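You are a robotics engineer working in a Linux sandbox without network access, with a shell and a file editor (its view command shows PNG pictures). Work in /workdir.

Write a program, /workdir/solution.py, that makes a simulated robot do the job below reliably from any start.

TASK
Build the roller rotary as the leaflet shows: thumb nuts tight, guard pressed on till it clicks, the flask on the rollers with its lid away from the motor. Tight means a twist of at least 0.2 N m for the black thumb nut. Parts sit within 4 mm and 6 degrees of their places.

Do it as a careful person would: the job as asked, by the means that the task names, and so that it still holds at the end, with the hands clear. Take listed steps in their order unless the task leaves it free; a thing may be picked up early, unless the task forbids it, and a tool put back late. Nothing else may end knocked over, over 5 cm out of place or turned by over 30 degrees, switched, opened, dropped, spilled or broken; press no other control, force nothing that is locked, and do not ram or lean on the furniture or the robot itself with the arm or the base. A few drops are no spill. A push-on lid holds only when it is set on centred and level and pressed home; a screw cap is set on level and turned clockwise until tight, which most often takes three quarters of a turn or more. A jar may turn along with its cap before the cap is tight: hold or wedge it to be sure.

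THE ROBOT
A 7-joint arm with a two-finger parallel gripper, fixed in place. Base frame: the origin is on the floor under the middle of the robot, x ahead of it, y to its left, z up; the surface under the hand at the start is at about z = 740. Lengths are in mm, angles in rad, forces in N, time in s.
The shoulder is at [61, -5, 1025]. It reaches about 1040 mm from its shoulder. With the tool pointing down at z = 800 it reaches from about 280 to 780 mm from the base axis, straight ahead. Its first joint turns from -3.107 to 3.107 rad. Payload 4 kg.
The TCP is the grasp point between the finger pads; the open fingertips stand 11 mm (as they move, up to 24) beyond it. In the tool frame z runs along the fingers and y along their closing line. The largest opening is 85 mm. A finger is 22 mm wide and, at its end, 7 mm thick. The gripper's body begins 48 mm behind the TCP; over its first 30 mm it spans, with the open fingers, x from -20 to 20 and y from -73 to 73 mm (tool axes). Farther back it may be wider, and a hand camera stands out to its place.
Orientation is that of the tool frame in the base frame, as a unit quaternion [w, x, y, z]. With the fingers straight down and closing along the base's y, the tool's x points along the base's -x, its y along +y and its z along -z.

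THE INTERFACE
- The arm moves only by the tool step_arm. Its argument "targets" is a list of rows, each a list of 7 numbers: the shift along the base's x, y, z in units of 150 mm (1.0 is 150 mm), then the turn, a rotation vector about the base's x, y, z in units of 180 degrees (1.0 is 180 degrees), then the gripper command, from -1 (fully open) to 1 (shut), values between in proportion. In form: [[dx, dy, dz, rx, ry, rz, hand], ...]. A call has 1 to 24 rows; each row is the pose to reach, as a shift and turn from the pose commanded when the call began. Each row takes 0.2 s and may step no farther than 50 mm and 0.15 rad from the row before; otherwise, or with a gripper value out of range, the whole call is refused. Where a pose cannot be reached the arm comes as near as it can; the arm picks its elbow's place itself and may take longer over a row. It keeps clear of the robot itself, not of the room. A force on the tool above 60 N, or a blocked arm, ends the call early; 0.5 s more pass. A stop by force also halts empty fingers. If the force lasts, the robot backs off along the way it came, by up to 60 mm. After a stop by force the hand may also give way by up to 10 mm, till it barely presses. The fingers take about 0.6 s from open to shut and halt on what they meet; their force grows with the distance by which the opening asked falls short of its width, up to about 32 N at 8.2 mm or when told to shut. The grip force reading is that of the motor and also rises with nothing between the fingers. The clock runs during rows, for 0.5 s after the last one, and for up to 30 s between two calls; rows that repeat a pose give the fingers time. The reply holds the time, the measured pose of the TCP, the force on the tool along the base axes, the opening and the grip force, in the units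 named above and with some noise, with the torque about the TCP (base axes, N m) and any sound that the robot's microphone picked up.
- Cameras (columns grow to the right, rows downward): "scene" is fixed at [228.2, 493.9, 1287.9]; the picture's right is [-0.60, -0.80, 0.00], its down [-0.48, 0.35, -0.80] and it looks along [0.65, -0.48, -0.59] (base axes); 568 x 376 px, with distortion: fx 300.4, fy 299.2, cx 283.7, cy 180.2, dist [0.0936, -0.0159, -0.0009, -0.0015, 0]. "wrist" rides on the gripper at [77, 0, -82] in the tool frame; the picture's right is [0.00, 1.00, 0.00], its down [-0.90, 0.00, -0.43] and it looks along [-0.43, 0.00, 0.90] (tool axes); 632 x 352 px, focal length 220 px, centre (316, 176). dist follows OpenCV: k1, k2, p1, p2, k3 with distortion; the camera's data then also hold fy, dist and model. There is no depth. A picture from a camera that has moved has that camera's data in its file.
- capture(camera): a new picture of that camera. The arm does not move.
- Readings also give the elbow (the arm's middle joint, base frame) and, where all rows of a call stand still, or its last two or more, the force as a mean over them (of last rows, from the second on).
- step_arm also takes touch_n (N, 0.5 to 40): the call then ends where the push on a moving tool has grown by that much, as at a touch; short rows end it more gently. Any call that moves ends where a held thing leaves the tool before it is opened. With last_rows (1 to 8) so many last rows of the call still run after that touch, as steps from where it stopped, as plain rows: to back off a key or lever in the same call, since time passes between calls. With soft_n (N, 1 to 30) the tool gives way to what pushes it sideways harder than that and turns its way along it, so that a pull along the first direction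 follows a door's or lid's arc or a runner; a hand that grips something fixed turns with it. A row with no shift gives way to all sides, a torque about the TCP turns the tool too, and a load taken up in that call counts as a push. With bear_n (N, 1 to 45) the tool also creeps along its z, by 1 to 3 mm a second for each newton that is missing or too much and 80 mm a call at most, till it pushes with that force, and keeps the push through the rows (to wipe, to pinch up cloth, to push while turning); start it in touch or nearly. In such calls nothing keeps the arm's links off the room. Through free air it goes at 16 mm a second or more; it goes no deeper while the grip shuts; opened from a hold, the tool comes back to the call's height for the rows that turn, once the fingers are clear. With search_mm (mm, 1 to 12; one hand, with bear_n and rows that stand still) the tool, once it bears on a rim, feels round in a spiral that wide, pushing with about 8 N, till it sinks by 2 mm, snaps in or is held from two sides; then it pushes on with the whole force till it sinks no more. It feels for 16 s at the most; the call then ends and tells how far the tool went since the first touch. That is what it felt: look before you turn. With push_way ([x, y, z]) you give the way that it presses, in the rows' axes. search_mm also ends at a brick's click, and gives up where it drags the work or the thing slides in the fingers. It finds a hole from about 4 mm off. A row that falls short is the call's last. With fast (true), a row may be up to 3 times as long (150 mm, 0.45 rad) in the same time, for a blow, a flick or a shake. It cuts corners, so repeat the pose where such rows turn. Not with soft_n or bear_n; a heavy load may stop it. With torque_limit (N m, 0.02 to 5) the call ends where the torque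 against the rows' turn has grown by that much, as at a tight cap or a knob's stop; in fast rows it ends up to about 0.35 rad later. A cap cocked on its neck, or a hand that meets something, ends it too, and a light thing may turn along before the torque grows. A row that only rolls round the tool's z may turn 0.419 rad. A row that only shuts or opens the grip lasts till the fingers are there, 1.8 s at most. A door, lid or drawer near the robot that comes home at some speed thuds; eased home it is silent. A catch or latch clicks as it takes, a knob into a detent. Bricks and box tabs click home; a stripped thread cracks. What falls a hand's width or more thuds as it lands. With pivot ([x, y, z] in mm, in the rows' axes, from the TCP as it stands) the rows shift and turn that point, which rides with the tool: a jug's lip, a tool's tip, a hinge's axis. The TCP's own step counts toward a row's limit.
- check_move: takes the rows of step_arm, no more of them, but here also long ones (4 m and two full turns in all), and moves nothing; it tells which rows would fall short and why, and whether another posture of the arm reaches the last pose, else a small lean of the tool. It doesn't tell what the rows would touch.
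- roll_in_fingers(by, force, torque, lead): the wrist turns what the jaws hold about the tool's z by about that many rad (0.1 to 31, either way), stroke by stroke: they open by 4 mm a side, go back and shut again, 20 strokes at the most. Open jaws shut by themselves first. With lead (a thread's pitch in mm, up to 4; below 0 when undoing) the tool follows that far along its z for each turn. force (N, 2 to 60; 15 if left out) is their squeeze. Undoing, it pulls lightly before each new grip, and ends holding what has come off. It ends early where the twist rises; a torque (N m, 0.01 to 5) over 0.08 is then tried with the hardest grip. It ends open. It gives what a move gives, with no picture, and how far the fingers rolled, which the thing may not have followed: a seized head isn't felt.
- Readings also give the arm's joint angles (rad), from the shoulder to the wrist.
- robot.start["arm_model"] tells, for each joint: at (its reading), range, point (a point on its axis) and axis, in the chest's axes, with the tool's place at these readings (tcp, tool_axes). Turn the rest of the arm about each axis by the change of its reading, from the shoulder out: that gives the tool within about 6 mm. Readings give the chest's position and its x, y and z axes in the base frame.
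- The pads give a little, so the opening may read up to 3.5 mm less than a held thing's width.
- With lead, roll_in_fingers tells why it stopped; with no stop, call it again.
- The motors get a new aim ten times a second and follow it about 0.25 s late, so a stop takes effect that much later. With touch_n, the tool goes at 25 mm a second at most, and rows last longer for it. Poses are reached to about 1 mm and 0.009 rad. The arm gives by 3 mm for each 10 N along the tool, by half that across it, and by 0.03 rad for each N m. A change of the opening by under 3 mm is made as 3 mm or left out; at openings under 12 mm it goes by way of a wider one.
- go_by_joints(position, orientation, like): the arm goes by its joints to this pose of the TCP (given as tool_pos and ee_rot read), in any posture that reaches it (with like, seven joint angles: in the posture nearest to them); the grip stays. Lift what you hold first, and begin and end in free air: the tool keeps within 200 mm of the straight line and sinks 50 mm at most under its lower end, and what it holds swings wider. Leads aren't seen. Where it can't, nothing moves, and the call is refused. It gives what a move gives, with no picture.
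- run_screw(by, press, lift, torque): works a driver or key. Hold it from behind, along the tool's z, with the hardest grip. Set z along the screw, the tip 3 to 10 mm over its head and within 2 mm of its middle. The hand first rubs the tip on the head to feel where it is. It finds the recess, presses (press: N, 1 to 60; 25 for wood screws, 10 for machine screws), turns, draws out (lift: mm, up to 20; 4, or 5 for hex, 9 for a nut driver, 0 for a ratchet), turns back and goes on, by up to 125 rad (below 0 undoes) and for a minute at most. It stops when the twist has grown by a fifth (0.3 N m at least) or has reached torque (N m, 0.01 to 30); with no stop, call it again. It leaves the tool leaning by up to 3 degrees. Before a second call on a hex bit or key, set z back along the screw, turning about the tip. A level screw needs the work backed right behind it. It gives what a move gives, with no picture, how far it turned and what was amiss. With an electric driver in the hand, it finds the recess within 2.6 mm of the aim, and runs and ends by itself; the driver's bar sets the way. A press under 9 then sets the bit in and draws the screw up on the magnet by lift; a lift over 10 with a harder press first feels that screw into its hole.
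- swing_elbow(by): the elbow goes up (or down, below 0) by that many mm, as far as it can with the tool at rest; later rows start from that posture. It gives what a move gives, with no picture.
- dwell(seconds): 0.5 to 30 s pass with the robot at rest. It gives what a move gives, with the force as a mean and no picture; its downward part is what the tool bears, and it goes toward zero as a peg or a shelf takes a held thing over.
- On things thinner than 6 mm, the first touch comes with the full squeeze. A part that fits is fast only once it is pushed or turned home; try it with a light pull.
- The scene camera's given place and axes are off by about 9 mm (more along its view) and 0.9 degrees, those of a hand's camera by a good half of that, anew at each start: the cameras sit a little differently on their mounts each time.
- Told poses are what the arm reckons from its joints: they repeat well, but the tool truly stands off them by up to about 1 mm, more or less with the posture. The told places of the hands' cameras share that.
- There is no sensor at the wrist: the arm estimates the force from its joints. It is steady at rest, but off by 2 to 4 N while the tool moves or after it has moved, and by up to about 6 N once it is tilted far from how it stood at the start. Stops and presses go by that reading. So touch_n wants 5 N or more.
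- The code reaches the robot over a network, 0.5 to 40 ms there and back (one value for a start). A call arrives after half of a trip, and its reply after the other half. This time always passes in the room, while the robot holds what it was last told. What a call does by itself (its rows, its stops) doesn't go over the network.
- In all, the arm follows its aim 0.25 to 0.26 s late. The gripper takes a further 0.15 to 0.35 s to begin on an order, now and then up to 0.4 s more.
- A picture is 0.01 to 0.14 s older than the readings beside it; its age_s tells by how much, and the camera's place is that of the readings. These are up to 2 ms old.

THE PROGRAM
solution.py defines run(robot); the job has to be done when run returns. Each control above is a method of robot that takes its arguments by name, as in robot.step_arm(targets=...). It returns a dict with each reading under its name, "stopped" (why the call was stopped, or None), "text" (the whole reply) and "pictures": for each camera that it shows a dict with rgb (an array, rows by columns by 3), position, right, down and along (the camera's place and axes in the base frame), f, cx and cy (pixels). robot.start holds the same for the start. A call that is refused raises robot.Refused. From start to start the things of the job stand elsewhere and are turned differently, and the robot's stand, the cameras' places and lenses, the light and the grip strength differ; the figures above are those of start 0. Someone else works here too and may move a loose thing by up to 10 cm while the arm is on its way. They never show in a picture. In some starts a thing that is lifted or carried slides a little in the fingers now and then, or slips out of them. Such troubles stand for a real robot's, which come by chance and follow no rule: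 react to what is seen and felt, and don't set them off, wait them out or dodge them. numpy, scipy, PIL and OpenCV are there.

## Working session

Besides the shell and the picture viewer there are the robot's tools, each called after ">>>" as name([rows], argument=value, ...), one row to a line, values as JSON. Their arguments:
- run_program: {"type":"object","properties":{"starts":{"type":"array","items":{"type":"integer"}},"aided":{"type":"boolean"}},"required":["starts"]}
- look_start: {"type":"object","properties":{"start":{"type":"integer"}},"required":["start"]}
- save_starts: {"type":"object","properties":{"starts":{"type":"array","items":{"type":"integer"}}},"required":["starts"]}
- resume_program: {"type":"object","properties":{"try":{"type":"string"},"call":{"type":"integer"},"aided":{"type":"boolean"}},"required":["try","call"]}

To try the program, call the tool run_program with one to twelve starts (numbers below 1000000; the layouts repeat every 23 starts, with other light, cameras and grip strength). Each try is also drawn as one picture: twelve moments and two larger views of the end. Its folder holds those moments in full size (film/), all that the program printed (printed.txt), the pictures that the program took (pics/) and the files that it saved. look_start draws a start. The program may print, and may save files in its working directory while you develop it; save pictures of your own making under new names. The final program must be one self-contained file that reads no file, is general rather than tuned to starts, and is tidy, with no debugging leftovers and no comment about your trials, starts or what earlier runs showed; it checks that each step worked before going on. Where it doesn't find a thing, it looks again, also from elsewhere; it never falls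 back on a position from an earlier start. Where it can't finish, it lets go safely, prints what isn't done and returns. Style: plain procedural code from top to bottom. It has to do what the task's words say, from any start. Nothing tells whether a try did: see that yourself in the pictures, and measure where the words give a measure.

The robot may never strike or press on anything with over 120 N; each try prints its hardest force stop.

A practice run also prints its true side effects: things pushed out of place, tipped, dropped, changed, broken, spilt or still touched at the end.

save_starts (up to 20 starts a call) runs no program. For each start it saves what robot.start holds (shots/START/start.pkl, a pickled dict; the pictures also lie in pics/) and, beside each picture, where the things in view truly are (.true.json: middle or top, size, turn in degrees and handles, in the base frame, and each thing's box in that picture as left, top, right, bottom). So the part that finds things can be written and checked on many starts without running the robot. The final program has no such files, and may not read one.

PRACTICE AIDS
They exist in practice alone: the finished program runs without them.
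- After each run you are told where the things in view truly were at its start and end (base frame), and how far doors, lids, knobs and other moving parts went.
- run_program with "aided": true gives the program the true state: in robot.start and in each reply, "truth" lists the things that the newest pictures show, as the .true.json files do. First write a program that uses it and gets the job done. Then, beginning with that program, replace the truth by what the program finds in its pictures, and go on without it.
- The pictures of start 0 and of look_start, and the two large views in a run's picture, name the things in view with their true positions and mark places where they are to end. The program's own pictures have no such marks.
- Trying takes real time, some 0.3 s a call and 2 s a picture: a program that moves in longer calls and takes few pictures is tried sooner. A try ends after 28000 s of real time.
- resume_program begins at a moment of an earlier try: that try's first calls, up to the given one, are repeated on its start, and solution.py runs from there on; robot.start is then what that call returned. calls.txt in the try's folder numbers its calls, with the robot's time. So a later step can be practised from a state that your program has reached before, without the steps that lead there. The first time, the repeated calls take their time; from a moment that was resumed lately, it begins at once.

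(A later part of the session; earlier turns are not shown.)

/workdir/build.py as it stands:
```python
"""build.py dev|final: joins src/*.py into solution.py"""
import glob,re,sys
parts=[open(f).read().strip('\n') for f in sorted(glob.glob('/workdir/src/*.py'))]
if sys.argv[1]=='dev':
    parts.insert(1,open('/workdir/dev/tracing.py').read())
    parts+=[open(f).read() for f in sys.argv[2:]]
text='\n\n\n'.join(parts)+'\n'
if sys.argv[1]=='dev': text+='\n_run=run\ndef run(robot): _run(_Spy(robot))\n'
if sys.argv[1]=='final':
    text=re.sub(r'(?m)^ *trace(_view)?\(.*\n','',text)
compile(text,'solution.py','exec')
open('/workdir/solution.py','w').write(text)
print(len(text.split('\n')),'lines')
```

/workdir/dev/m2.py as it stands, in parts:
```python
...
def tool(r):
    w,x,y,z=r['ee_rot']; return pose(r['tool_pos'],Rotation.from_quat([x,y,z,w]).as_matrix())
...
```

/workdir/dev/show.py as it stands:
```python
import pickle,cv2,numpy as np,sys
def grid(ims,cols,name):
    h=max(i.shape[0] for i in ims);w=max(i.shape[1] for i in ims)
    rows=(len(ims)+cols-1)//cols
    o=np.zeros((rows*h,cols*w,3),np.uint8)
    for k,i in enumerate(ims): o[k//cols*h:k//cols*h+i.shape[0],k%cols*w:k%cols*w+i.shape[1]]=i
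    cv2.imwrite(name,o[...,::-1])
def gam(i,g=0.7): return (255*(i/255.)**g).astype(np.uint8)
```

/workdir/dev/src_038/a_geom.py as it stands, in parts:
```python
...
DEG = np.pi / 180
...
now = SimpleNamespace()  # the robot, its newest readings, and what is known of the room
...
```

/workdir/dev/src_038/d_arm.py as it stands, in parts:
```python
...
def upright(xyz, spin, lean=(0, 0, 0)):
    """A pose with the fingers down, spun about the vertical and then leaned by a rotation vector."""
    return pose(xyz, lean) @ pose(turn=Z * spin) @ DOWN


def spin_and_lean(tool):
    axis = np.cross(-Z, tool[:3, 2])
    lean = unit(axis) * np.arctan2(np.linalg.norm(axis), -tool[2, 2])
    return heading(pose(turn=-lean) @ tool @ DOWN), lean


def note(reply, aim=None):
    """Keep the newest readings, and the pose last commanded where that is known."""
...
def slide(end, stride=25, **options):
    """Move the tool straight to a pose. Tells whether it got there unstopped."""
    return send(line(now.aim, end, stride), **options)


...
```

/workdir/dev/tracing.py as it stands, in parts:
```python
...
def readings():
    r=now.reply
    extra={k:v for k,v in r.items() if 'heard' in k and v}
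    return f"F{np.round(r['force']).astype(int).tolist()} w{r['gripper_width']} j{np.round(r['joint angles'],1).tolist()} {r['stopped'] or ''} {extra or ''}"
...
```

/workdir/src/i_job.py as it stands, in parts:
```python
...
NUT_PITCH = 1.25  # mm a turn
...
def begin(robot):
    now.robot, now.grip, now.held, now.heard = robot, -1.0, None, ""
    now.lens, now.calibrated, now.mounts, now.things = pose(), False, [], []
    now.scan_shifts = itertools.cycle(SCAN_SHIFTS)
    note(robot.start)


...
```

>>> run_program(starts=[247,248,249,250,251,252,253,254,255,256,257,258])

```text
start 247: the program ran to its end; ended at 1235 s after 312 calls; force stops 0; side effects: none; picture: runs/046_start247/film.png
truly, at the start (base frame, mm): rotary base middle [648.0, 140.0, 780.0], turned 93.0 degrees; drive motor middle [539.0, -143.0, 761.0], turned -89.0 degrees; bearing block middle [632.0, -102.0, 765.0], turned -124.0 degrees; keeper bar middle [667.0, -209.0, 745.0], turned -1.0 degrees; bearing block middle [481.0, -346.0, 765.0], turned -170.0 degrees; keeper bar middle [621.0, -335.0, 745.0], turned -50.0 degrees; blue roller middle [583.0, 462.0, 765.0], turned -100.0 degrees; blue roller middle [644.0, 452.0, 765.0], turned -100.0 degrees; steel flask middle [775.0, 401.0, 770.0], turned 170.0 degrees; black thumb nut middle [363.0, 252.0, 750.0], turned 142.0 degrees; black thumb nut middle [527.0, 57.0, 750.0], turned 34.0 degrees; black thumb nut middle [474.0, 215.0, 750.0], turned 64.0 degrees; black thumb nut middle [491.0, 122.0, 750.0], turned -84.0 degrees; wheel guard middle [399.0, -238.0, 751.0], turned -52.0 degrees
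truly, at the end (base frame, mm): rotary base middle [648.0, 140.0, 780.0], turned 93.0 degrees; drive motor middle [653.0, 43.0, 773.0], turned 93.0 degrees; bearing block middle [651.0, 93.0, 777.0], turned -177.0 degrees; keeper bar middle [650.0, 93.0, 807.0], turned 3.0 degrees; bearing block middle [641.0, 256.0, 777.0], turned -177.0 degrees; keeper bar middle [641.0, 256.0, 807.0], turned 3.0 degrees; blue roller middle [626.0, 165.0, 793.0], turned 93.0 degrees; blue roller middle [668.0, 167.0, 793.0], turned 93.0 degrees; steel flask middle [646.0, 175.0, 826.0], turned 93.0 degrees; black thumb nut middle [599.0, 254.0, 822.0], turned 88.0 degrees; black thumb nut middle [608.0, 91.0, 822.0], turned 11.0 degrees; black thumb nut middle [694.0, 95.0, 822.0], turned 15.0 degrees; black thumb nut middle [685.0, 259.0, 822.0], turned -114.0 degrees; wheel guard middle [652.0, 66.0, 785.0], turned 93.0 degrees; rotary leaflet middle [864.0, 58.0, 873.0], turned -91.0 degrees; roller rest middle [649.0, 449.0, 749.0], turned -100.0 degrees
truly, parts that move: brown gift box lid flap turns from 90 (shut) to 0 (open) degrees: 0 at the start, 0 to 0 on the way, 0 at the end; brown gift box lid turns from 90 (shut) to 0 (open) degrees: 0 at the start, 0 to 0 on the way, 0 at the end; brown gift box left lid wing turns from 90 (shut) to 0 (open) degrees: 0 at the start, 0 to 0 on the way, 0 at the end
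The rotary is built.

start 248: the program ran to its end; ended at 1211 s after 311 calls; force stops 0; side effects: none; picture: runs/046_start248/film.png
truly, at the start (base frame, mm): rotary base middle [603.0, 45.0, 780.0], turned -95.0 degrees; drive motor middle [517.0, -184.0, 761.0], turned -97.0 degrees; bearing block middle [699.0, -141.0, 765.0], turned 165.0 degrees; keeper bar middle [623.0, -305.0, 745.0], turned 127.0 degrees; bearing block middle [699.0, -215.0, 765.0], turned -170.0 degrees; keeper bar middle [392.0, -123.0, 745.0], turned 116.0 degrees; blue roller middle [577.0, 394.0, 765.0], turned -94.0 degrees; blue roller middle [639.0, 389.0, 765.0], turned -94.0 degrees; steel flask middle [433.0, 300.0, 767.0], turned -52.0 degrees; black thumb nut middle [486.0, -50.0, 750.0], turned 40.0 degrees; black thumb nut middle [727.0, 48.0, 750.0], turned -100.0 degrees; black thumb nut middle [489.0, -102.0, 750.0], turned 10.0 degrees; black thumb nut middle [731.0, 131.0, 750.0], turned -43.0 degrees; wheel guard middle [419.0, -322.0, 751.0], turned -124.0 degrees
truly, at the end (base frame, mm): rotary base middle [603.0, 45.0, 780.0], turned -95.0 degrees; drive motor middle [612.0, 142.0, 773.0], turned -95.0 degrees; bearing block middle [608.0, 92.0, 777.0], turned 175.0 degrees; keeper bar middle [592.0, -72.0, 807.0], turned 175.0 degrees; bearing block middle [593.0, -71.0, 777.0], turned 175.0 degrees; keeper bar middle [607.0, 92.0, 807.0], turned 175.0 degrees; blue roller middle [623.0, 19.0, 793.0], turned -95.0 degrees; blue roller middle [581.0, 24.0, 793.0], turned -95.0 degrees; steel flask middle [601.0, 9.0, 826.0], turned -95.0 degrees; black thumb nut middle [650.0, 88.0, 822.0], turned 5.0 degrees; black thumb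 nut middle [550.0, -68.0, 822.0], turned -146.0 degrees; black thumb nut middle [564.0, 95.0, 822.0], turned -59.0 degrees; black thumb nut middle [636.0, -76.0, 822.0], turned -112.0 degrees; wheel guard middle [610.0, 118.0, 785.0], turned -95.0 degrees; rotary leaflet middle [871.0, 81.0, 873.0], turned -90.0 degrees; roller rest middle [646.0, 387.0, 749.0], turned -94.0 degrees
truly, parts that move: brown gift box lid flap turns from 90 (shut) to 0 (open) degrees: 0 at the start, 0 to 0 on the way, 0 at the end; brown gift box left lid wing turns from 90 (shut) to 0 (open) degrees: 0 at the start, 0 to 0 on the way, 0 at the end
The rotary is built.

start 249: the program ran to its end; ended at 1208 s after 307 calls; force stops 0; side effects: none; picture: runs/046_start249/film.png
truly, at the start (base frame, mm): rotary base middle [574.0, -22.0, 780.0], turned -84.0 degrees; drive motor middle [715.0, -110.0, 761.0], turned 102.0 degrees; bearing block middle [715.0, -433.0, 765.0], turned 60.0 degrees; keeper bar middle [538.0, -301.0, 745.0], turned 133.0 degrees; bearing block middle [400.0, -32.0, 765.0], turned 24.0 degrees; keeper bar middle [712.0, -274.0, 745.0], turned -79.0 degrees; blue roller middle [541.0, 252.0, 765.0], turned -90.0 degrees; blue roller middle [603.0, 252.0, 765.0], turned -90.0 degrees; steel flask middle [768.0, 300.0, 767.0], turned -17.0 degrees; black thumb nut middle [417.0, 224.0, 750.0], turned 6.0 degrees; black thumb nut middle [457.0, -113.0, 750.0], turned -107.0 degrees; black thumb nut middle [628.0, -227.0, 750.0], turned -152.0 degrees; black thumb nut middle [726.0, 19.0, 750.0], turned 24.0 degrees; wheel guard middle [541.0, -462.0, 751.0], turned -134.0 degrees
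truly, at the end (base frame, mm): rotary base middle [574.0, -22.0, 780.0], turned -84.0 degrees; drive motor middle [564.0, 75.0, 773.0], turned -84.0 degrees; bearing block middle [586.0, -137.0, 777.0], turned -174.0 degrees; keeper bar middle [585.0, -137.0, 807.0], turned -174.0 degrees; bearing block middle [569.0, 25.0, 777.0], turned 6.0 degrees; keeper bar middle [568.0, 25.0, 807.0], turned 6.0 degrees; blue roller middle [598.0, -44.0, 793.0], turned -84.0 degrees; blue roller middle [556.0, -49.0, 793.0], turned -84.0 degrees; steel flask middle [578.0, -56.0, 826.0], turned -84.0 degrees; black thumb nut middle [628.0, -134.0, 822.0], turned -59.0 degrees; black thumb nut middle [612.0, 30.0, 822.0], turned -108.0 degrees; black thumb nut middle [526.0, 21.0, 822.0], turned -152.0 degrees; black thumb nut middle [543.0, -142.0, 822.0], turned -9.0 degrees; wheel guard middle [566.0, 52.0, 785.0], turned -84.0 degrees; rotary leaflet middle [881.0, -33.0, 873.0], turned -91.0 degrees; roller rest middle [608.0, 250.0, 749.0], turned -90.0 degrees
truly, parts that move: brown gift box lid flap turns from 90 (shut) to 0 (open) degrees: 0 at the start, 0 to 0 on the way, 0 at the end; brown gift box left lid wing turns from 90 (shut) to 0 (open) degrees: 0 at the start, 0 to 0 on the way, 0 at the end
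The rotary is built.

start 250: the program ran to its end; ended at 1264 s after 324 calls; force stops 0; side effects: none; picture: runs/046_start250/film.png
truly, at the start (base frame, mm): rotary base middle [643.0, 139.0, 780.0], turned 86.0 degrees; drive motor middle [523.0, -332.0, 761.0], turned -52.0 degrees; bearing block middle [698.0, -159.0, 765.0], turned 5.0 degrees; keeper bar middle [644.0, -295.0, 745.0], turned 89.0 degrees; bearing block middle [564.0, -99.0, 765.0], turned 48.0 degrees; keeper bar middle [773.0, -4.0, 745.0], turned 105.0 degrees; blue roller middle [513.0, 336.0, 755.0], turned -94.0 degrees; blue roller middle [668.0, 437.0, 765.0], turned -69.0 degrees; steel flask middle [787.0, 567.0, 767.0], turned 101.0 degrees; black thumb nut middle [416.0, 156.0, 750.0], turned -150.0 degrees; black thumb nut middle [768.0, 184.0, 750.0], turned -14.0 degrees; black thumb nut middle [506.0, 172.0, 750.0], turned 118.0 degrees; black thumb nut middle [478.0, -5.0, 750.0], turned 45.0 degrees; wheel guard middle [381.0, -181.0, 751.0], turned -146.0 degrees
truly, at the end (base frame, mm): rotary base middle [643.0, 138.0, 780.0], turned 86.0 degrees; drive motor middle [636.0, 42.0, 773.0], turned 86.0 degrees; bearing block middle [651.0, 255.0, 777.0], turned -4.0 degrees; keeper bar middle [651.0, 256.0, 807.0], turned 176.0 degrees; bearing block middle [640.0, 92.0, 777.0], turned -4.0 degrees; keeper bar middle [639.0, 92.0, 807.0], turned 176.0 degrees; blue roller middle [667.0, 163.0, 793.0], turned 86.0 degrees; blue roller middle [624.0, 165.0, 793.0], turned 86.0 degrees; steel flask middle [646.0, 173.0, 825.0], turned 86.0 degrees; black thumb nut middle [609.0, 258.0, 822.0], turned -172.0 degrees; black thumb nut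 middle [683.0, 88.0, 822.0], turned -41.0 degrees; black thumb nut middle [597.0, 95.0, 822.0], turned 88.0 degrees; black thumb nut middle [695.0, 252.0, 822.0], turned 45.0 degrees; wheel guard middle [638.0, 65.0, 785.0], turned 86.0 degrees; rotary leaflet middle [928.0, 200.0, 873.0], turned -91.0 degrees; roller rest middle [674.0, 437.0, 749.0], turned -69.0 degrees
truly, parts that move: brown gift box left lid wing turns from 90 (shut) to 0 (open) degrees: 0 at the start, 0 to 0 on the way, 0 at the end; brown gift box lid flap turns from 90 (shut) to 0 (open) degrees: 0 at the start, 0 to 0 on the way, 0 at the end; brown gift box lid turns from 90 (shut) to 0 (open) degrees: 0 at the start, 0 to 0 on the way, 0 at the end
Trouble with the guard clicked on: the guard is not where it was.
The rotary is built.

start 251: the program ran to its end; ended at 1367 s after 336 calls; force stops 0; side effects: none; picture: runs/046_start251/film.png
truly, at the start (base frame, mm): rotary base middle [676.0, 15.0, 780.0], turned -89.0 degrees; drive motor middle [490.0, -431.0, 761.0], turned -111.0 degrees; bearing block middle [510.0, -81.0, 765.0], turned -45.0 degrees; keeper bar middle [544.0, -226.0, 745.0], turned -44.0 degrees; bearing block middle [737.0, -206.0, 765.0], turned 149.0 degrees; keeper bar middle [702.0, -305.0, 745.0], turned -8.0 degrees; blue roller middle [565.0, 202.0, 755.0], turned 1.0 degrees; blue roller middle [785.0, 137.0, 755.0], turned 89.0 degrees; steel flask middle [620.0, 410.0, 767.0], turned -63.0 degrees; black thumb nut middle [535.0, 25.0, 750.0], turned 124.0 degrees; black thumb nut middle [460.0, 67.0, 750.0], turned 106.0 degrees; black thumb nut middle [526.0, -327.0, 750.0], turned 119.0 degrees; black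 thumb nut middle [765.0, -362.0, 750.0], turned 141.0 degrees; wheel guard middle [732.0, -444.0, 751.0], turned -91.0 degrees
truly, at the end (base frame, mm): rotary base middle [676.0, 15.0, 780.0], turned -89.0 degrees; drive motor middle [674.0, 112.0, 773.0], turned -89.0 degrees; bearing block middle [675.0, 62.0, 777.0], turned 1.0 degrees; keeper bar middle [675.0, 62.0, 807.0], turned 1.0 degrees; bearing block middle [678.0, -101.0, 777.0], turned -179.0 degrees; keeper bar middle [678.0, -102.0, 807.0], turned 1.0 degrees; blue roller middle [697.0, -10.0, 793.0], turned -89.0 degrees; blue roller middle [655.0, -10.0, 793.0], turned -89.0 degrees; steel flask middle [676.0, -22.0, 826.0], turned -89.0 degrees; black thumb nut middle [632.0, 61.0, 822.0], turned 106.0 degrees; black thumb nut middle [718.0, 63.0, 822.0], turned 73.0 degrees; black thumb nut middle [721.0, -101.0, 822.0], turned 114.0 degrees; black thumb nut middle [636.0, -103.0, 822.0], turned 134.0 degrees; wheel guard middle [675.0, 89.0, 785.0], turned -89.0 degrees; rotary leaflet middle [933.0, 26.0, 873.0], turned -91.0 degrees; roller rest middle [643.0, 317.0, 749.0], turned -74.0 degrees
truly, parts that move: brown gift box left lid wing turns from 90 (shut) to 0 (open) degrees: 0 at the start, 0 to 0 on the way, 0 at the end; brown gift box lid flap turns from 90 (shut) to 0 (open) degrees: 0 at the start, 0 to 0 on the way, 0 at the end; brown gift box lid turns from 90 (shut) to 0 (open) degrees: 0 at the start, 0 to 0 on the way, 0 at the end
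The rotary is built.

start 252: the program ran to its end; ended at 1248 s after 325 calls; force stops 0; side effects: none; picture: runs/046_start252/film.png
truly, at the start (base frame, mm): rotary base middle [630.0, 137.0, 780.0], turned 92.0 degrees; drive motor middle [555.0, -64.0, 761.0], turned 135.0 degrees; bearing block middle [411.0, 153.0, 765.0], turned 101.0 degrees; keeper bar middle [335.0, -189.0, 745.0], turned -115.0 degrees; bearing block middle [601.0, -140.0, 765.0], turned 10.0 degrees; keeper bar middle [711.0, -264.0, 745.0], turned -14.0 degrees; blue roller middle [414.0, 354.0, 755.0], turned -73.0 degrees; blue roller middle [672.0, 437.0, 765.0], turned -102.0 degrees; steel flask middle [799.0, 419.0, 769.0], turned -4.0 degrees; black thumb nut middle [481.0, 162.0, 750.0], turned -178.0 degrees; black thumb nut middle [527.0, 118.0, 750.0], turned -151.0 degrees; black thumb nut middle [655.0, -72.0, 750.0], turned -51.0 degrees; black thumb nut middle [453.0, -117.0, 750.0], turned -49.0 degrees; wheel guard middle [581.0, -266.0, 751.0], turned 93.0 degrees
truly, at the end (base frame, mm): rotary base middle [630.0, 137.0, 780.0], turned 92.0 degrees; drive motor middle [634.0, 41.0, 773.0], turned 92.0 degrees; bearing block middle [626.0, 254.0, 777.0], turned 2.0 degrees; keeper bar middle [625.0, 254.0, 807.0], turned 2.0 degrees; bearing block middle [632.0, 90.0, 777.0], turned 2.0 degrees; keeper bar middle [631.0, 90.0, 807.0], turned 2.0 degrees; blue roller middle [609.0, 162.0, 793.0], turned 92.0 degrees; blue roller middle [650.0, 164.0, 793.0], turned 92.0 degrees; steel flask middle [629.0, 173.0, 826.0], turned 92.0 degrees; black thumb nut middle [668.0, 256.0, 822.0], turned 162.0 degrees; black thumb nut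 middle [675.0, 92.0, 822.0], turned 178.0 degrees; black thumb nut middle [589.0, 89.0, 822.0], turned -76.0 degrees; black thumb nut middle [582.0, 252.0, 822.0], turned -32.0 degrees; wheel guard middle [633.0, 63.0, 785.0], turned 92.0 degrees; rotary leaflet middle [852.0, 97.0, 873.0], turned -87.0 degrees; roller rest middle [678.0, 436.0, 749.0], turned -102.0 degrees
truly, parts that move: brown gift box left lid wing turns from 90 (shut) to 0 (open) degrees: 0 at the start, 0 to 0 on the way, 0 at the end; brown gift box lid flap turns from 90 (shut) to 0 (open) degrees: 0 at the start, 0 to 0 on the way, 0 at the end
Trouble with a keeper bar on its studs: the bar did not come up (stopped in row 6: the held thing left the tool; the commanded pose is now the measured one).
The rotary is built.

start 253: the program ran to its end; ended at 2037 s after 823 calls; force stops 0; side effects: none; picture: runs/046_start253/film.png
truly, at the start (base frame, mm): rotary base middle [619.0, 123.0, 780.0], turned -93.0 degrees; drive motor middle [613.0, -324.0, 761.0], turned -94.0 degrees; bearing block middle [436.0, 124.0, 765.0], turned -175.0 degrees; keeper bar middle [482.0, -166.0, 745.0], turned 124.0 degrees; bearing block middle [366.0, -236.0, 765.0], turned -155.0 degrees; keeper bar middle [735.0, -75.0, 745.0], turned -93.0 degrees; blue roller middle [629.0, 408.0, 765.0], turned -90.0 degrees; blue roller middle [691.0, 407.0, 765.0], turned -90.0 degrees; steel flask middle [875.0, 395.0, 767.0], turned -127.0 degrees; black thumb nut middle [724.0, 163.0, 750.0], turned 65.0 degrees; black thumb nut middle [356.0, -55.0, 750.0], turned 136.0 degrees; black thumb nut middle [432.0, -9.0, 750.0], turned -34.0 degrees; black thumb nut middle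 [490.0, 193.0, 750.0], turned -140.0 degrees; wheel guard middle [641.0, -171.0, 751.0], turned 76.0 degrees
truly, at the end (base frame, mm): rotary base middle [574.0, 84.0, 780.0], turned -66.0 degrees; drive motor middle [535.0, 173.0, 773.0], turned -66.0 degrees; bearing block middle [556.0, 127.0, 777.0], turned -156.0 degrees; keeper bar middle [621.0, -24.0, 807.0], turned -156.0 degrees; bearing block middle [621.0, -24.0, 777.0], turned -156.0 degrees; keeper bar middle [555.0, 127.0, 807.0], turned 24.0 degrees; blue roller middle [565.0, 51.0, 793.0], turned -67.0 degrees; blue roller middle [604.0, 67.0, 793.0], turned -67.0 degrees; steel flask middle [875.0, 395.0, 767.0], turned -127.0 degrees; black thumb nut middle [724.0, 163.0, 750.0], turned 65.0 degrees; black thumb nut middle [430.0, 90.0, 750.0], turned 156.0 degrees; black thumb nut middle [516.0, 109.0, 822.0], turned -21.0 degrees; black thumb nut middle [455.0, 176.0, 750.0], turned -146.0 degrees; wheel guard middle [641.0, -171.0, 751.0], turned 76.0 degrees; rotary leaflet middle [866.0, 103.0, 873.0], turned -90.0 degrees; roller rest middle [698.0, 406.0, 749.0], turned -90.0 degrees
truly, parts that move: brown gift box left lid wing turns from 90 (shut) to 0 (open) degrees: 0 at the start, 0 to 0 on the way, 0 at the end; brown gift box lid flap turns from 90 (shut) to 0 (open) degrees: 0 at the start, 0 to 0 on the way, 0 at the end; brown gift box lid turns from 90 (shut) to 0 (open) degrees: 0 at the start, 0 to 0 on the way, 0 at the end; brown gift box left back ear turns from 90 (shut) to 0 (open) degrees: 0 at the start, 0 to 0 on the way, 0 at the end
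Trouble with a keeper bar on its studs: the bar is not where it was.
Trouble with a thumb nut tight: the nut came off its stud.
Trouble with a thumb nut tight: the arm was stopped on its way (stopped in row 3: the held thing left the tool; the commanded pose is now the measured one).
Trouble with a thumb nut tight: the nut did not come up (stopped in row 6: the held thing left the tool; the commanded pose is now the measured one).
Trouble with a thumb nut tight: the nut did not come up (stopped in row 6: the held thing left the tool; the commanded pose is now the measured one).
Trouble with a thumb nut tight: the nut did not come up (stopped in row 6: the held thing left the tool; the commanded pose is now the measured one).
Trouble with a thumb nut tight: the base has moved.
Trouble with a thumb nut tight: the nut did not come up (stopped in row 6: the held thing left the tool; the commanded pose is now the measured one).
Trouble with a thumb nut tight: the nut did not come up (stopped in row 6: the held thing left the tool; the commanded pose is now the measured one).
Trouble with a thumb nut tight: the nut did not come up (stopped in row 6: the held thing left the tool; the commanded pose is now the measured one).
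Trouble with a thumb nut tight: the base has moved.
Trouble with a thumb nut tight: the nut did not come up (stopped in row 6: the held thing left the tool; the commanded pose is now the measured one).
Trouble with a thumb nut tight: the nut did not come up (stopped in row 5: the held thing left the tool; the commanded pose is now the measured one).
Trouble with a thumb nut tight: the nut did not come up (stopped in row 6: the held thing left the tool; the commanded pose is now the measured one).
Trouble with a thumb nut tight: the nut did not come up (stopped in row 6: the held thing left the tool; the commanded pose is now the measured one).
Stopped: a thumb nut tight was tried 14 times.
Not done: a thumb nut tight; a thumb nut tight; a thumb nut tight; a thumb nut tight; the guard clicked on; the flask on the rollers.

start 254: the program ran to its end; ended at 1564 s after 423 calls; force stops 0; side effects: none; picture: runs/046_start254/film.png
truly, at the start (base frame, mm): rotary base middle [618.0, 106.0, 780.0], turned -77.0 degrees; drive motor middle [352.0, 1.0, 761.0], turned 167.0 degrees; bearing block middle [624.0, -228.0, 765.0], turned 57.0 degrees; keeper bar middle [510.0, -126.0, 745.0], turned -155.0 degrees; bearing block middle [369.0, -189.0, 765.0], turned 99.0 degrees; keeper bar middle [454.0, 19.0, 745.0], turned -34.0 degrees; blue roller middle [529.0, 453.0, 765.0], turned -92.0 degrees; blue roller middle [591.0, 450.0, 765.0], turned -92.0 degrees; steel flask middle [773.0, 437.0, 767.0], turned 21.0 degrees; black thumb nut middle [449.0, 380.0, 750.0], turned 20.0 degrees; black thumb nut middle [385.0, 96.0, 750.0], turned -24.0 degrees; black thumb nut middle [471.0, 159.0, 750.0], turned -102.0 degrees; black thumb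 nut middle [464.0, 226.0, 750.0], turned -6.0 degrees; wheel guard middle [471.0, -319.0, 751.0], turned 178.0 degrees; brown gift box lid flap middle [623.0, -470.0, 741.0], turned to 0.0 degrees (shut 90.0, open 0.0); brown gift box left lid wing middle [522.0, -559.0, 741.0], turned to 0.0 degrees (shut 90.0, open 0.0)
truly, at the end (base frame, mm): rotary base middle [618.0, 106.0, 780.0], turned -77.0 degrees; drive motor middle [597.0, 200.0, 773.0], turned -77.0 degrees; bearing block middle [608.0, 152.0, 777.0], turned 13.0 degrees; keeper bar middle [644.0, -8.0, 807.0], turned -167.0 degrees; bearing block middle [644.0, -8.0, 777.0], turned -167.0 degrees; keeper bar middle [607.0, 152.0, 807.0], turned 13.0 degrees; blue roller middle [645.0, 86.0, 793.0], turned -77.0 degrees; blue roller middle [604.0, 77.0, 793.0], turned -77.0 degrees; steel flask middle [627.0, 71.0, 826.0], turned -77.0 degrees; black thumb nut middle [686.0, 1.0, 822.0], turned 53.0 degrees; black thumb nut middle [602.0, -18.0, 822.0], turned -61.0 degrees; black thumb nut middle [566.0, 142.0, 822.0], turned -123.0 degrees; black thumb nut middle [650.0, 161.0, 822.0], turned -47.0 degrees; wheel guard middle [602.0, 178.0, 785.0], turned -77.0 degrees; rotary leaflet middle [856.0, 80.0, 873.0], turned -84.0 degrees; roller rest middle [596.0, 449.0, 749.0], turned -92.0 degrees
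truly, parts that move: brown gift box lid flap turns from 90 (shut) to 0 (open) degrees: 0 at the start, 0 to 0 on the way, 0 at the end; brown gift box left lid wing turns from 90 (shut) to 0 (open) degrees: 0 at the start, 0 to 0 on the way, 0 at the end; brown gift box lid turns from 90 (shut) to 0 (open) degrees: 0 at the start, 0 to 0 on the way, 0 at the end
Trouble with a bearing block on its studs: the block did not come up (stopped in row 6: the held thing left the tool; the commanded pose is now the measured one).
Trouble with a thumb nut tight: the arm was stopped on its way (stopped in row 6: the held thing left the tool; the commanded pose is now the measured one).
Trouble with the guard clicked on: the arm was stopped on its way (stopped in row 16: the held thing left the tool; the commanded pose is now the measured one).
The rotary is built.

start 255: the program ran to its end; ended at 1240 s after 308 calls; force stops 0; side effects: none; picture: runs/046_start255/film.png
truly, at the start (base frame, mm): rotary base middle [658.0, -40.0, 780.0], turned -90.0 degrees; drive motor middle [682.0, -228.0, 761.0], turned 168.0 degrees; bearing block middle [448.0, -58.0, 765.0], turned -158.0 degrees; keeper bar middle [730.0, -314.0, 745.0], turned 175.0 degrees; bearing block middle [587.0, -477.0, 765.0], turned 17.0 degrees; keeper bar middle [611.0, -411.0, 745.0], turned -179.0 degrees; blue roller middle [570.0, 278.0, 755.0], turned -73.0 degrees; blue roller middle [761.0, 275.0, 765.0], turned -86.0 degrees; steel flask middle [463.0, 50.0, 767.0], turned 82.0 degrees; black thumb nut middle [781.0, -5.0, 750.0], turned -143.0 degrees; black thumb nut middle [449.0, -139.0, 750.0], turned 66.0 degrees; black thumb nut middle [574.0, 135.0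, 750.0], turned -23.0 degrees; black thumb nut middle [595.0, -299.0, 750.0], turned -74.0 degrees; wheel guard middle [478.0, -236.0, 751.0], turned 89.0 degrees
truly, at the end (base frame, mm): rotary base middle [658.0, -40.0, 780.0], turned -90.0 degrees; drive motor middle [658.0, 58.0, 773.0], turned -90.0 degrees; bearing block middle [658.0, 8.0, 777.0], turned 180.0 degrees; keeper bar middle [658.0, 8.0, 807.0], turned -180.0 degrees; bearing block middle [657.0, -157.0, 777.0], turned 0.0 degrees; keeper bar middle [657.0, -157.0, 807.0], turned 180.0 degrees; blue roller middle [678.0, -64.0, 793.0], turned -90.0 degrees; blue roller middle [637.0, -63.0, 793.0], turned -90.0 degrees; steel flask middle [658.0, -76.0, 826.0], turned -90.0 degrees; black thumb nut middle [615.0, -157.0, 822.0], turned 179.0 degrees; black thumb nut middle [701.0, -157.0, 822.0], turned 38.0 degrees; black thumb nut middle [701.0, 7.0, 822.0], turned -69.0 degrees; black thumb nut middle [615.0, 7.0, 822.0], turned -71.0 degrees; wheel guard middle [658.0, 34.0, 785.0], turned -90.0 degrees; rotary leaflet middle [929.0, -77.0, 873.0], turned -90.0 degrees; roller rest middle [765.0, 274.0, 749.0], turned -86.0 degrees
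truly, parts that move: brown gift box lid flap turns from 90 (shut) to 0 (open) degrees: 0 at the start, 0 to 0 on the way, 0 at the end; brown gift box left lid wing turns from 90 (shut) to 0 (open) degrees: 0 at the start, 0 to 0 on the way, 0 at the end
The rotary is built.

start 256: the program ran to its end; ended at 1323 s after 334 calls; force stops 0; side effects: none; picture: runs/046_start256/film.png
truly, at the start (base frame, mm): rotary base middle [625.0, 46.0, 780.0], turned -92.0 degrees; drive motor middle [419.0, 0.0, 761.0], turned 5.0 degrees; bearing block middle [515.0, 103.0, 765.0], turned -101.0 degrees; keeper bar middle [523.0, -108.0, 745.0], turned -100.0 degrees; bearing block middle [665.0, -336.0, 765.0], turned 72.0 degrees; keeper bar middle [667.0, -213.0, 745.0], turned 152.0 degrees; blue roller middle [526.0, 423.0, 765.0], turned -108.0 degrees; blue roller middle [585.0, 404.0, 765.0], turned -108.0 degrees; steel flask middle [706.0, 351.0, 767.0], turned 70.0 degrees; black thumb nut middle [727.0, 99.0, 750.0], turned -14.0 degrees; black thumb nut middle [512.0, -3.0, 750.0], turned -41.0 degrees; black thumb nut middle [498.0, 228.0, 750.0], turned -117.0 degrees; black thumb nut middle [446.0, -140.0, 750.0], turned -153.0 degrees; wheel guard middle [419.0, -319.0, 751.0], turned 160.0 degrees
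truly, at the end (base frame, mm): rotary base middle [625.0, 46.0, 780.0], turned -92.0 degrees; drive motor middle [628.0, 143.0, 773.0], turned -92.0 degrees; bearing block middle [627.0, 93.0, 777.0], turned 178.0 degrees; keeper bar middle [626.0, 93.0, 807.0], turned -2.0 degrees; bearing block middle [621.0, -71.0, 777.0], turned 178.0 degrees; keeper bar middle [621.0, -71.0, 807.0], turned 178.0 degrees; blue roller middle [646.0, 20.0, 793.0], turned -92.0 degrees; blue roller middle [604.0, 21.0, 793.0], turned -92.0 degrees; steel flask middle [624.0, 10.0, 826.0], turned -92.0 degrees; black thumb nut middle [670.0, 91.0, 822.0], turned -33.0 degrees; black thumb nut middle [584.0, 94.0, 822.0], turned -51.0 degrees; black thumb nut middle [578.0, -70.0, 822.0], turned -172.0 degrees; black thumb nut middle [664.0, -73.0, 822.0], turned -166.0 degrees; wheel guard middle [628.0, 120.0, 785.0], turned -91.0 degrees; rotary leaflet middle [881.0, 75.0, 873.0], turned -91.0 degrees; roller rest middle [589.0, 401.0, 749.0], turned -108.0 degrees
truly, parts that move: brown gift box lid flap turns from 90 (shut) to 0 (open) degrees: 0 at the start, 0 to 0 on the way, 0 at the end; brown gift box left lid wing turns from 90 (shut) to 0 (open) degrees: 0 at the start, 0 to 0 on the way, 0 at the end
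Trouble with a bearing block on its studs: the block did not come up (stopped in row 6: the held thing left the tool; the commanded pose is now the measured one).
The rotary is built.

start 257: the program ran to its end; ended at 1262 s after 324 calls; force stops 0; side effects: none; picture: runs/046_start257/film.png
truly, at the start (base frame, mm): rotary base middle [707.0, 165.0, 780.0], turned -104.0 degrees; drive motor middle [537.0, -256.0, 761.0], turned -110.0 degrees; bearing block middle [405.0, -142.0, 765.0], turned 142.0 degrees; keeper bar middle [604.0, -102.0, 745.0], turned -70.0 degrees; bearing block middle [514.0, 94.0, 765.0], turned -59.0 degrees; keeper bar middle [695.0, -224.0, 745.0], turned -91.0 degrees; blue roller middle [640.0, 505.0, 765.0], turned -99.0 degrees; blue roller middle [383.0, 294.0, 755.0], turned -89.0 degrees; steel flask middle [863.0, 476.0, 767.0], turned 151.0 degrees; black thumb nut middle [578.0, 243.0, 750.0], turned 101.0 degrees; black thumb nut middle [478.0, 301.0, 750.0], turned -74.0 degrees; black thumb nut middle [733.0, 353.0, 750.0], turned -118.0 degrees; black thumb nut middle [781.0, -34.0, 750.0], turned 47.0 degrees; wheel guard middle [388.0, 88.0, 751.0], turned 91.0 degrees; brown gift box lid flap middle [673.0, -420.0, 741.0], turned to 0.0 degrees (shut 90.0, open 0.0); brown gift box left lid wing middle [572.0, -509.0, 741.0], turned to 0.0 degrees (shut 90.0, open 0.0)
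truly, at the end (base frame, mm): rotary base middle [708.0, 165.0, 780.0], turned -104.0 degrees; drive motor middle [731.0, 258.0, 773.0], turned -104.0 degrees; bearing block middle [679.0, 51.0, 777.0], turned 166.0 degrees; keeper bar middle [719.0, 211.0, 807.0], turned -14.0 degrees; bearing block middle [719.0, 210.0, 777.0], turned -14.0 degrees; keeper bar middle [679.0, 51.0, 807.0], turned -14.0 degrees; blue roller middle [722.0, 134.0, 793.0], turned -104.0 degrees; blue roller middle [680.0, 144.0, 793.0], turned -104.0 degrees; steel flask middle [699.0, 131.0, 826.0], turned -104.0 degrees; black thumb nut middle [761.0, 200.0, 822.0], turned 62.0 degrees; black thumb nut middle [721.0, 41.0, 822.0], turned -131.0 degrees; black thumb nut middle [637.0, 62.0, 822.0], turned 170.0 degrees; black thumb nut middle [677.0, 221.0, 822.0], turned 81.0 degrees; wheel guard middle [726.0, 236.0, 785.0], turned -104.0 degrees; rotary leaflet middle [922.0, 139.0, 873.0], turned -93.0 degrees; roller rest middle [707.0, 493.0, 749.0], turned -99.0 degrees
truly, parts that move: brown gift box lid flap turns from 90 (shut) to 0 (open) degrees: 0 at the start, 0 to 0 on the way, 0 at the end; brown gift box left lid wing turns from 90 (shut) to 0 (open) degrees: 0 at the start, 0 to 0 on the way, 0 at the end; brown gift box left back ear turns from 90 (shut) to 0 (open) degrees: 0 at the start, 0 to 0 on the way, 0 at the end
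The rotary is built.

start 258: the program ran to its end; ended at 1387 s after 342 calls; force stops 0; side effects: none; picture: runs/046_start258/film.png
truly, at the start (base frame, mm): rotary base middle [608.0, 10.0, 780.0], turned -90.0 degrees; drive motor middle [375.0, -26.0, 761.0], turned -156.0 degrees; bearing block middle [717.0, -127.0, 765.0], turned 84.0 degrees; keeper bar middle [641.0, -266.0, 745.0], turned -153.0 degrees; bearing block middle [548.0, -237.0, 765.0], turned 93.0 degrees; keeper bar middle [672.0, -365.0, 745.0], turned 33.0 degrees; blue roller middle [603.0, 339.0, 765.0], turned -97.0 degrees; blue roller middle [665.0, 332.0, 765.0], turned -97.0 degrees; steel flask middle [408.0, 90.0, 767.0], turned -66.0 degrees; black thumb nut middle [498.0, 17.0, 750.0], turned -130.0 degrees; black thumb nut middle [709.0, -41.0, 750.0], turned -105.0 degrees; black thumb nut middle [395.0, -330.0, 750.0], turned 111.0 degrees; black thumb nut middle [554.0, -349.0, 750.0], turned 63.0 degrees; wheel guard middle [357.0, -176.0, 751.0], turned 128.0 degrees
truly, at the end (base frame, mm): rotary base middle [608.0, 10.0, 780.0], turned -90.0 degrees; drive motor middle [608.0, 107.0, 773.0], turned -90.0 degrees; bearing block middle [609.0, 56.0, 777.0], turned -180.0 degrees; keeper bar middle [608.0, 57.0, 807.0], turned 180.0 degrees; bearing block middle [609.0, -107.0, 777.0], turned 180.0 degrees; keeper bar middle [608.0, -107.0, 807.0], turned 0.0 degrees; blue roller middle [630.0, -15.0, 793.0], turned -90.0 degrees; blue roller middle [588.0, -15.0, 793.0], turned -90.0 degrees; steel flask middle [609.0, -25.0, 826.0], turned -90.0 degrees; black thumb nut middle [651.0, 57.0, 822.0], turned -161.0 degrees; black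 thumb nut middle [565.0, 57.0, 822.0], turned -111.0 degrees; black thumb nut middle [651.0, -107.0, 822.0], turned 129.0 degrees; black thumb nut middle [565.0, -107.0, 822.0], turned 56.0 degrees; wheel guard middle [608.0, 84.0, 785.0], turned -90.0 degrees; rotary leaflet middle [872.0, -24.0, 873.0], turned -91.0 degrees; roller rest middle [671.0, 330.0, 749.0], turned -97.0 degrees
truly, parts that move: brown gift box lid flap turns from 90 (shut) to 0 (open) degrees: 0 at the start, 0 to 0 on the way, 0 at the end; brown gift box left lid wing turns from 90 (shut) to 0 (open) degrees: 0 at the start, 0 to 0 on the way, 0 at the end; brown gift box lid turns from 90 (shut) to 0 (open) degrees: 0 at the start, 0 to 0 on the way, 0 at the end
Trouble with a thumb nut tight: the nut does not sit in the fingers as it should.
The rotary is built.
```

```bash
cd /workdir && grep -n roll_in runs/046_start253/calls.txt | head -20; sed -n 160,260p runs/046_start253/calls.txt | awk '{printf "%s:%s:%s ", $1, int($2), substr($4,1,3)} END{print ""}'; paste <(grep capture runs/046_start253/calls.txt | awk '{print $1}') <(ls runs/046_start253/pics | grep wrist.png | grep -v ^000 | cut -c1-3) | sed -n 46,72p | tr '\t\n' '> '
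```

```text
167:167 338.9 s roll_in_fingers
169:169 411.9 s roll_in_fingers
171:171 478.1 s roll_in_fingers
173:173 496.6 s roll_in_fingers
160:269:ste 161:270:ste 162:274:ste 163:275:ste 164:276:ste 165:277:ste 166:278:ste 167:338:rol 168:339:ste 169:411:rol 170:412:ste 171:478:rol 172:478:ste 173:496:rol 174:498:ste 175:500:ste 176:504:ste 177:507:swi 178:507:cap 179:512:ste 180:513:ste 181:515:swi 182:515:cap 183:518:ste 184:522:ste 185:523:swi 186:523:cap 187:526:ste 188:526:cap 189:528:ste 190:528:cap 191:530:ste 192:530:cap 193:532:ste 194:532:cap 195:537:ste 196:538:ste 197:538:cap 198:541:ste 199:541:cap 200:543:ste 201:543:cap 202:545:ste 203:545:cap 204:547:ste 205:547:cap 206:578:ste 207:583:ste 208:584:ste 209:585:swi 210:585:cap 211:587:ste 212:588:swi 213:588:cap 214:590:ste 215:591:swi 216:591:cap 217:593:ste 218:593:cap 219:595:ste 220:595:cap 221:601:ste 222:602:ste 223:602:cap 224:604:ste 225:604:cap 226:606:ste 227:606:cap 228:608:ste 229:608:cap 230:610:ste 231:610:cap 232:642:ste 233:646:ste 234:647:swi 235:647:cap 236:648:ste 237:651:ste 238:651:cap 239:652:ste 240:654:ste 241:655:ste 242:656:ste 243:658:ste 244:662:ste 245:662:cap 246:667:ste 247:668:ste 248:670:swi 249:670:cap 250:671:ste 251:675:ste 252:675:cap 253:677:ste 254:677:cap 255:679:ste 256:679:cap 257:681:ste 258:681:cap 259:684:ste 260:684:cap 
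152>178 155>181 159>185 178>209 182>213 186>217 188>219 190>221 192>223 194>226 197>229 199>231 201>233 203>235 205>237 210>243 213>246 216>249 218>251 220>253 223>256 225>258 227>260 229>262 231>265 235>270 238>273 
```

```bash
cd /workdir/dev && ls ../runs/046_start253/pics | grep wrist.png | sed -n 73,84p | tr '\n' ' '; python - <<'E'
import cv2,numpy as np
from show import gam
ims=[gam(cv2.imread(f'/workdir/runs/046_start253/pics/{n}_wrist.png'),.7) for n in (185,209,213,270)]
cv2.imwrite('/tmp/q.png',np.vstack([np.hstack(ims[k:k+2]) for k in (0,2)]))
E
cat > exp_n1.py <<'E'
def run(robot):
    begin(robot)
    print('start',{k:v for k,v in robot.start.items() if k in('tool_pos','gripper_width','force','stopped')})
    for k in range(3):
        r=robot.roll_in_fingers(by=31, force=20, torque=0.4, lead=NUT_PITCH)
        print({k:v for k,v in r.items() if k in('tool_pos','gripper_width','force','stopped','fingers rolled','strokes','heard')})
E
cd ..; python build.py dev dev/exp_n1.py
```

```text
273_wrist.png 280_wrist.png 284_wrist.png 287_wrist.png 289_wrist.png 291_wrist.png 294_wrist.png 296_wrist.png 299_wrist.png 301_wrist.png 303_wrist.png 305_wrist.png 1813 lines
```

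View /tmp/q.png

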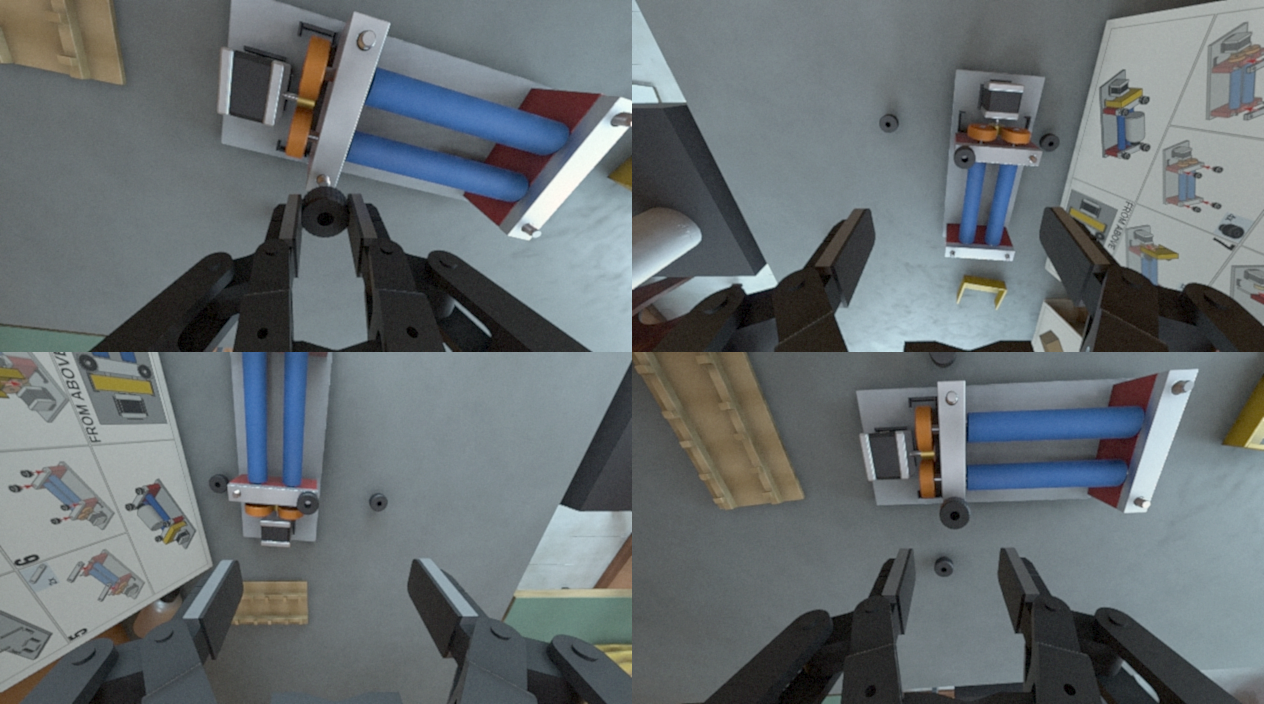

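>>> resume_program(try="046_start253", call=172)

```text
start 253: the program ran to its end; ended at 501 s after 3 calls; force stops 0; side effects: none; picture: runs/047_start253/film.png
truly, at the start (base frame, mm): rotary base middle [619.0, 123.0, 780.0], turned -93.0 degrees; drive motor middle [613.0, -324.0, 761.0], turned -94.0 degrees; bearing block middle [436.0, 124.0, 765.0], turned -175.0 degrees; keeper bar middle [482.0, -166.0, 745.0], turned 124.0 degrees; bearing block middle [366.0, -236.0, 765.0], turned -155.0 degrees; keeper bar middle [735.0, -75.0, 745.0], turned -93.0 degrees; blue roller middle [629.0, 408.0, 765.0], turned -90.0 degrees; blue roller middle [691.0, 407.0, 765.0], turned -90.0 degrees; steel flask middle [875.0, 395.0, 767.0], turned -127.0 degrees; black thumb nut middle [724.0, 163.0, 750.0], turned 65.0 degrees; black thumb nut middle [356.0, -55.0, 750.0], turned 136.0 degrees; black thumb nut middle [432.0, -9.0, 750.0], turned -34.0 degrees; black thumb nut middle [490.0, 193.0, 750.0], turned -140.0 degrees; wheel guard middle [641.0, -171.0, 751.0], turned 76.0 degrees
truly, at the end (base frame, mm): rotary base middle [632.0, 117.0, 780.0], turned -95.0 degrees; drive motor middle [641.0, 214.0, 773.0], turned -94.0 degrees; bearing block middle [637.0, 164.0, 777.0], turned 175.0 degrees; keeper bar middle [622.0, 1.0, 807.0], turned 175.0 degrees; bearing block middle [622.0, 1.0, 777.0], turned 175.0 degrees; keeper bar middle [636.0, 165.0, 807.0], turned -5.0 degrees; blue roller middle [609.0, 94.0, 793.0], turned -95.0 degrees; blue roller middle [652.0, 89.0, 793.0], turned -95.0 degrees; steel flask middle [875.0, 395.0, 767.0], turned -127.0 degrees; black thumb nut middle [724.0, 163.0, 750.0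], turned 65.0 degrees; black thumb nut middle [356.0, -55.0, 750.0], turned 136.0 degrees; black thumb nut middle [593.0, 168.0, 822.0], turned -50.0 degrees; black thumb nut middle [490.0, 193.0, 750.0], turned -140.0 degrees; wheel guard middle [641.0, -171.0, 751.0], turned 76.0 degrees; roller rest middle [698.0, 406.0, 749.0], turned -90.0 degrees; rotary leaflet middle [866.0, 103.0, 873.0], turned -90.0 degrees
truly, parts that move: brown gift box left lid wing turns from 90 (shut) to 0 (open) degrees: 0 at the start, 0 to 0 on the way, 0 at the end; brown gift box lid flap turns from 90 (shut) to 0 (open) degrees: 0 at the start, 0 to 0 on the way, 0 at the end; brown gift box lid turns from 90 (shut) to 0 (open) degrees: 0 at the start, 0 to 0 on the way, 0 at the end
start {'stopped': None, 'tool_pos': [579.2, 171.8, 845.8], 'force': [-1.3, -2.1, 0.8], 'gripper_width': 38.4}
{'stopped': 'the grip shut on nothing', 'tool_pos': [572.1, 178.0, 838.8], 'force': [-0.9, -0.5, 1.2], 'gripper_width': 0.0, 'fingers rolled': 0.0, 'strokes': 0}
{'stopped': 'the jaws are shut, and hold nothing', 'tool_pos': [572.1, 178.0, 838.8], 'force': [-1.0, -0.6, 1.2], 'gripper_width': 0.0, 'fingers rolled': 0.0, 'strokes': 0}
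{'stopped': 'the jaws are shut, and hold nothing', 'tool_pos': [572.1, 178.1, 838.8], 'force': [-0.8, -0.6, 1.1], 'gripper_width': 0.0, 'fingers rolled': 0.0, 'strokes': 0}
```

```bash
cd /workdir && cat > dev/exp_n1.py <<'E'
def run(robot):
    begin(robot)
    def tell():
        r=robot.capture(camera="wrist")
        print('  ',[(x['name'][-4:],x['centre'],x['yaw'],x['tilt']) for x in r['truth'] if x['name']=='rotary base' or 'nut' in x['name'] and x['centre'][2]>800])
    start=now.tool.copy(); print('start',start[:3,3],spin_and_lean(start)[1]/DEG,readings()); tell(); turned=0
    for k in range(4):
        r=note(robot.roll_in_fingers(by=31, force=20, torque=0.4, lead=NUT_PITCH)); turned+=r['fingers rolled']
        print(now.tool[:3,3],spin_and_lean(now.tool)[1]/DEG,r['fingers rolled'],r['strokes'],readings()); tell()
        spin=spin_and_lean(now.tool)[0]
        slide(upright((*start[:2,3],max(845.8,start[2,3]-turned*1.25/6.283)),spin),8)
E
python build.py dev dev/exp_n1.py; python - <<'E'
import glob,re
import numpy as np
C=[];B=[]
for f in sorted(glob.glob('/workdir/runs/0[2-4]*/log.txt')):
    L=open(f).read().split('\n'); prev=''
    for l in L:
        if ' send ' in l or ' view ' in l: continue
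        v=lambda: np.array(re.findall(r'\] \w+ \[(.*?)\]',l)[0].split(),float)
        if '] centre' in l and '] roll' in prev: C.append(np.hypot(*v()[:2]))
        if '] base' in l and '] roll' in prev: B.append(np.hypot(*v()[:2]))
        prev=l
for A in(C,B): print(len(A),np.percentile(A,[50,90,99]).round(1),np.sort(A)[-12:].round(1))
E
```

```text
1818 lines
401 [0.6 1.1 1.6] [1.5 1.5 1.5 1.5 1.5 1.5 1.6 1.6 1.6 1.8 1.8 2.1]
128 [0.4 1.1 1.6] [1.2 1.2 1.2 1.2 1.3 1.3 1.4 1.4 1.4 1.5 1.7 2.1]
```

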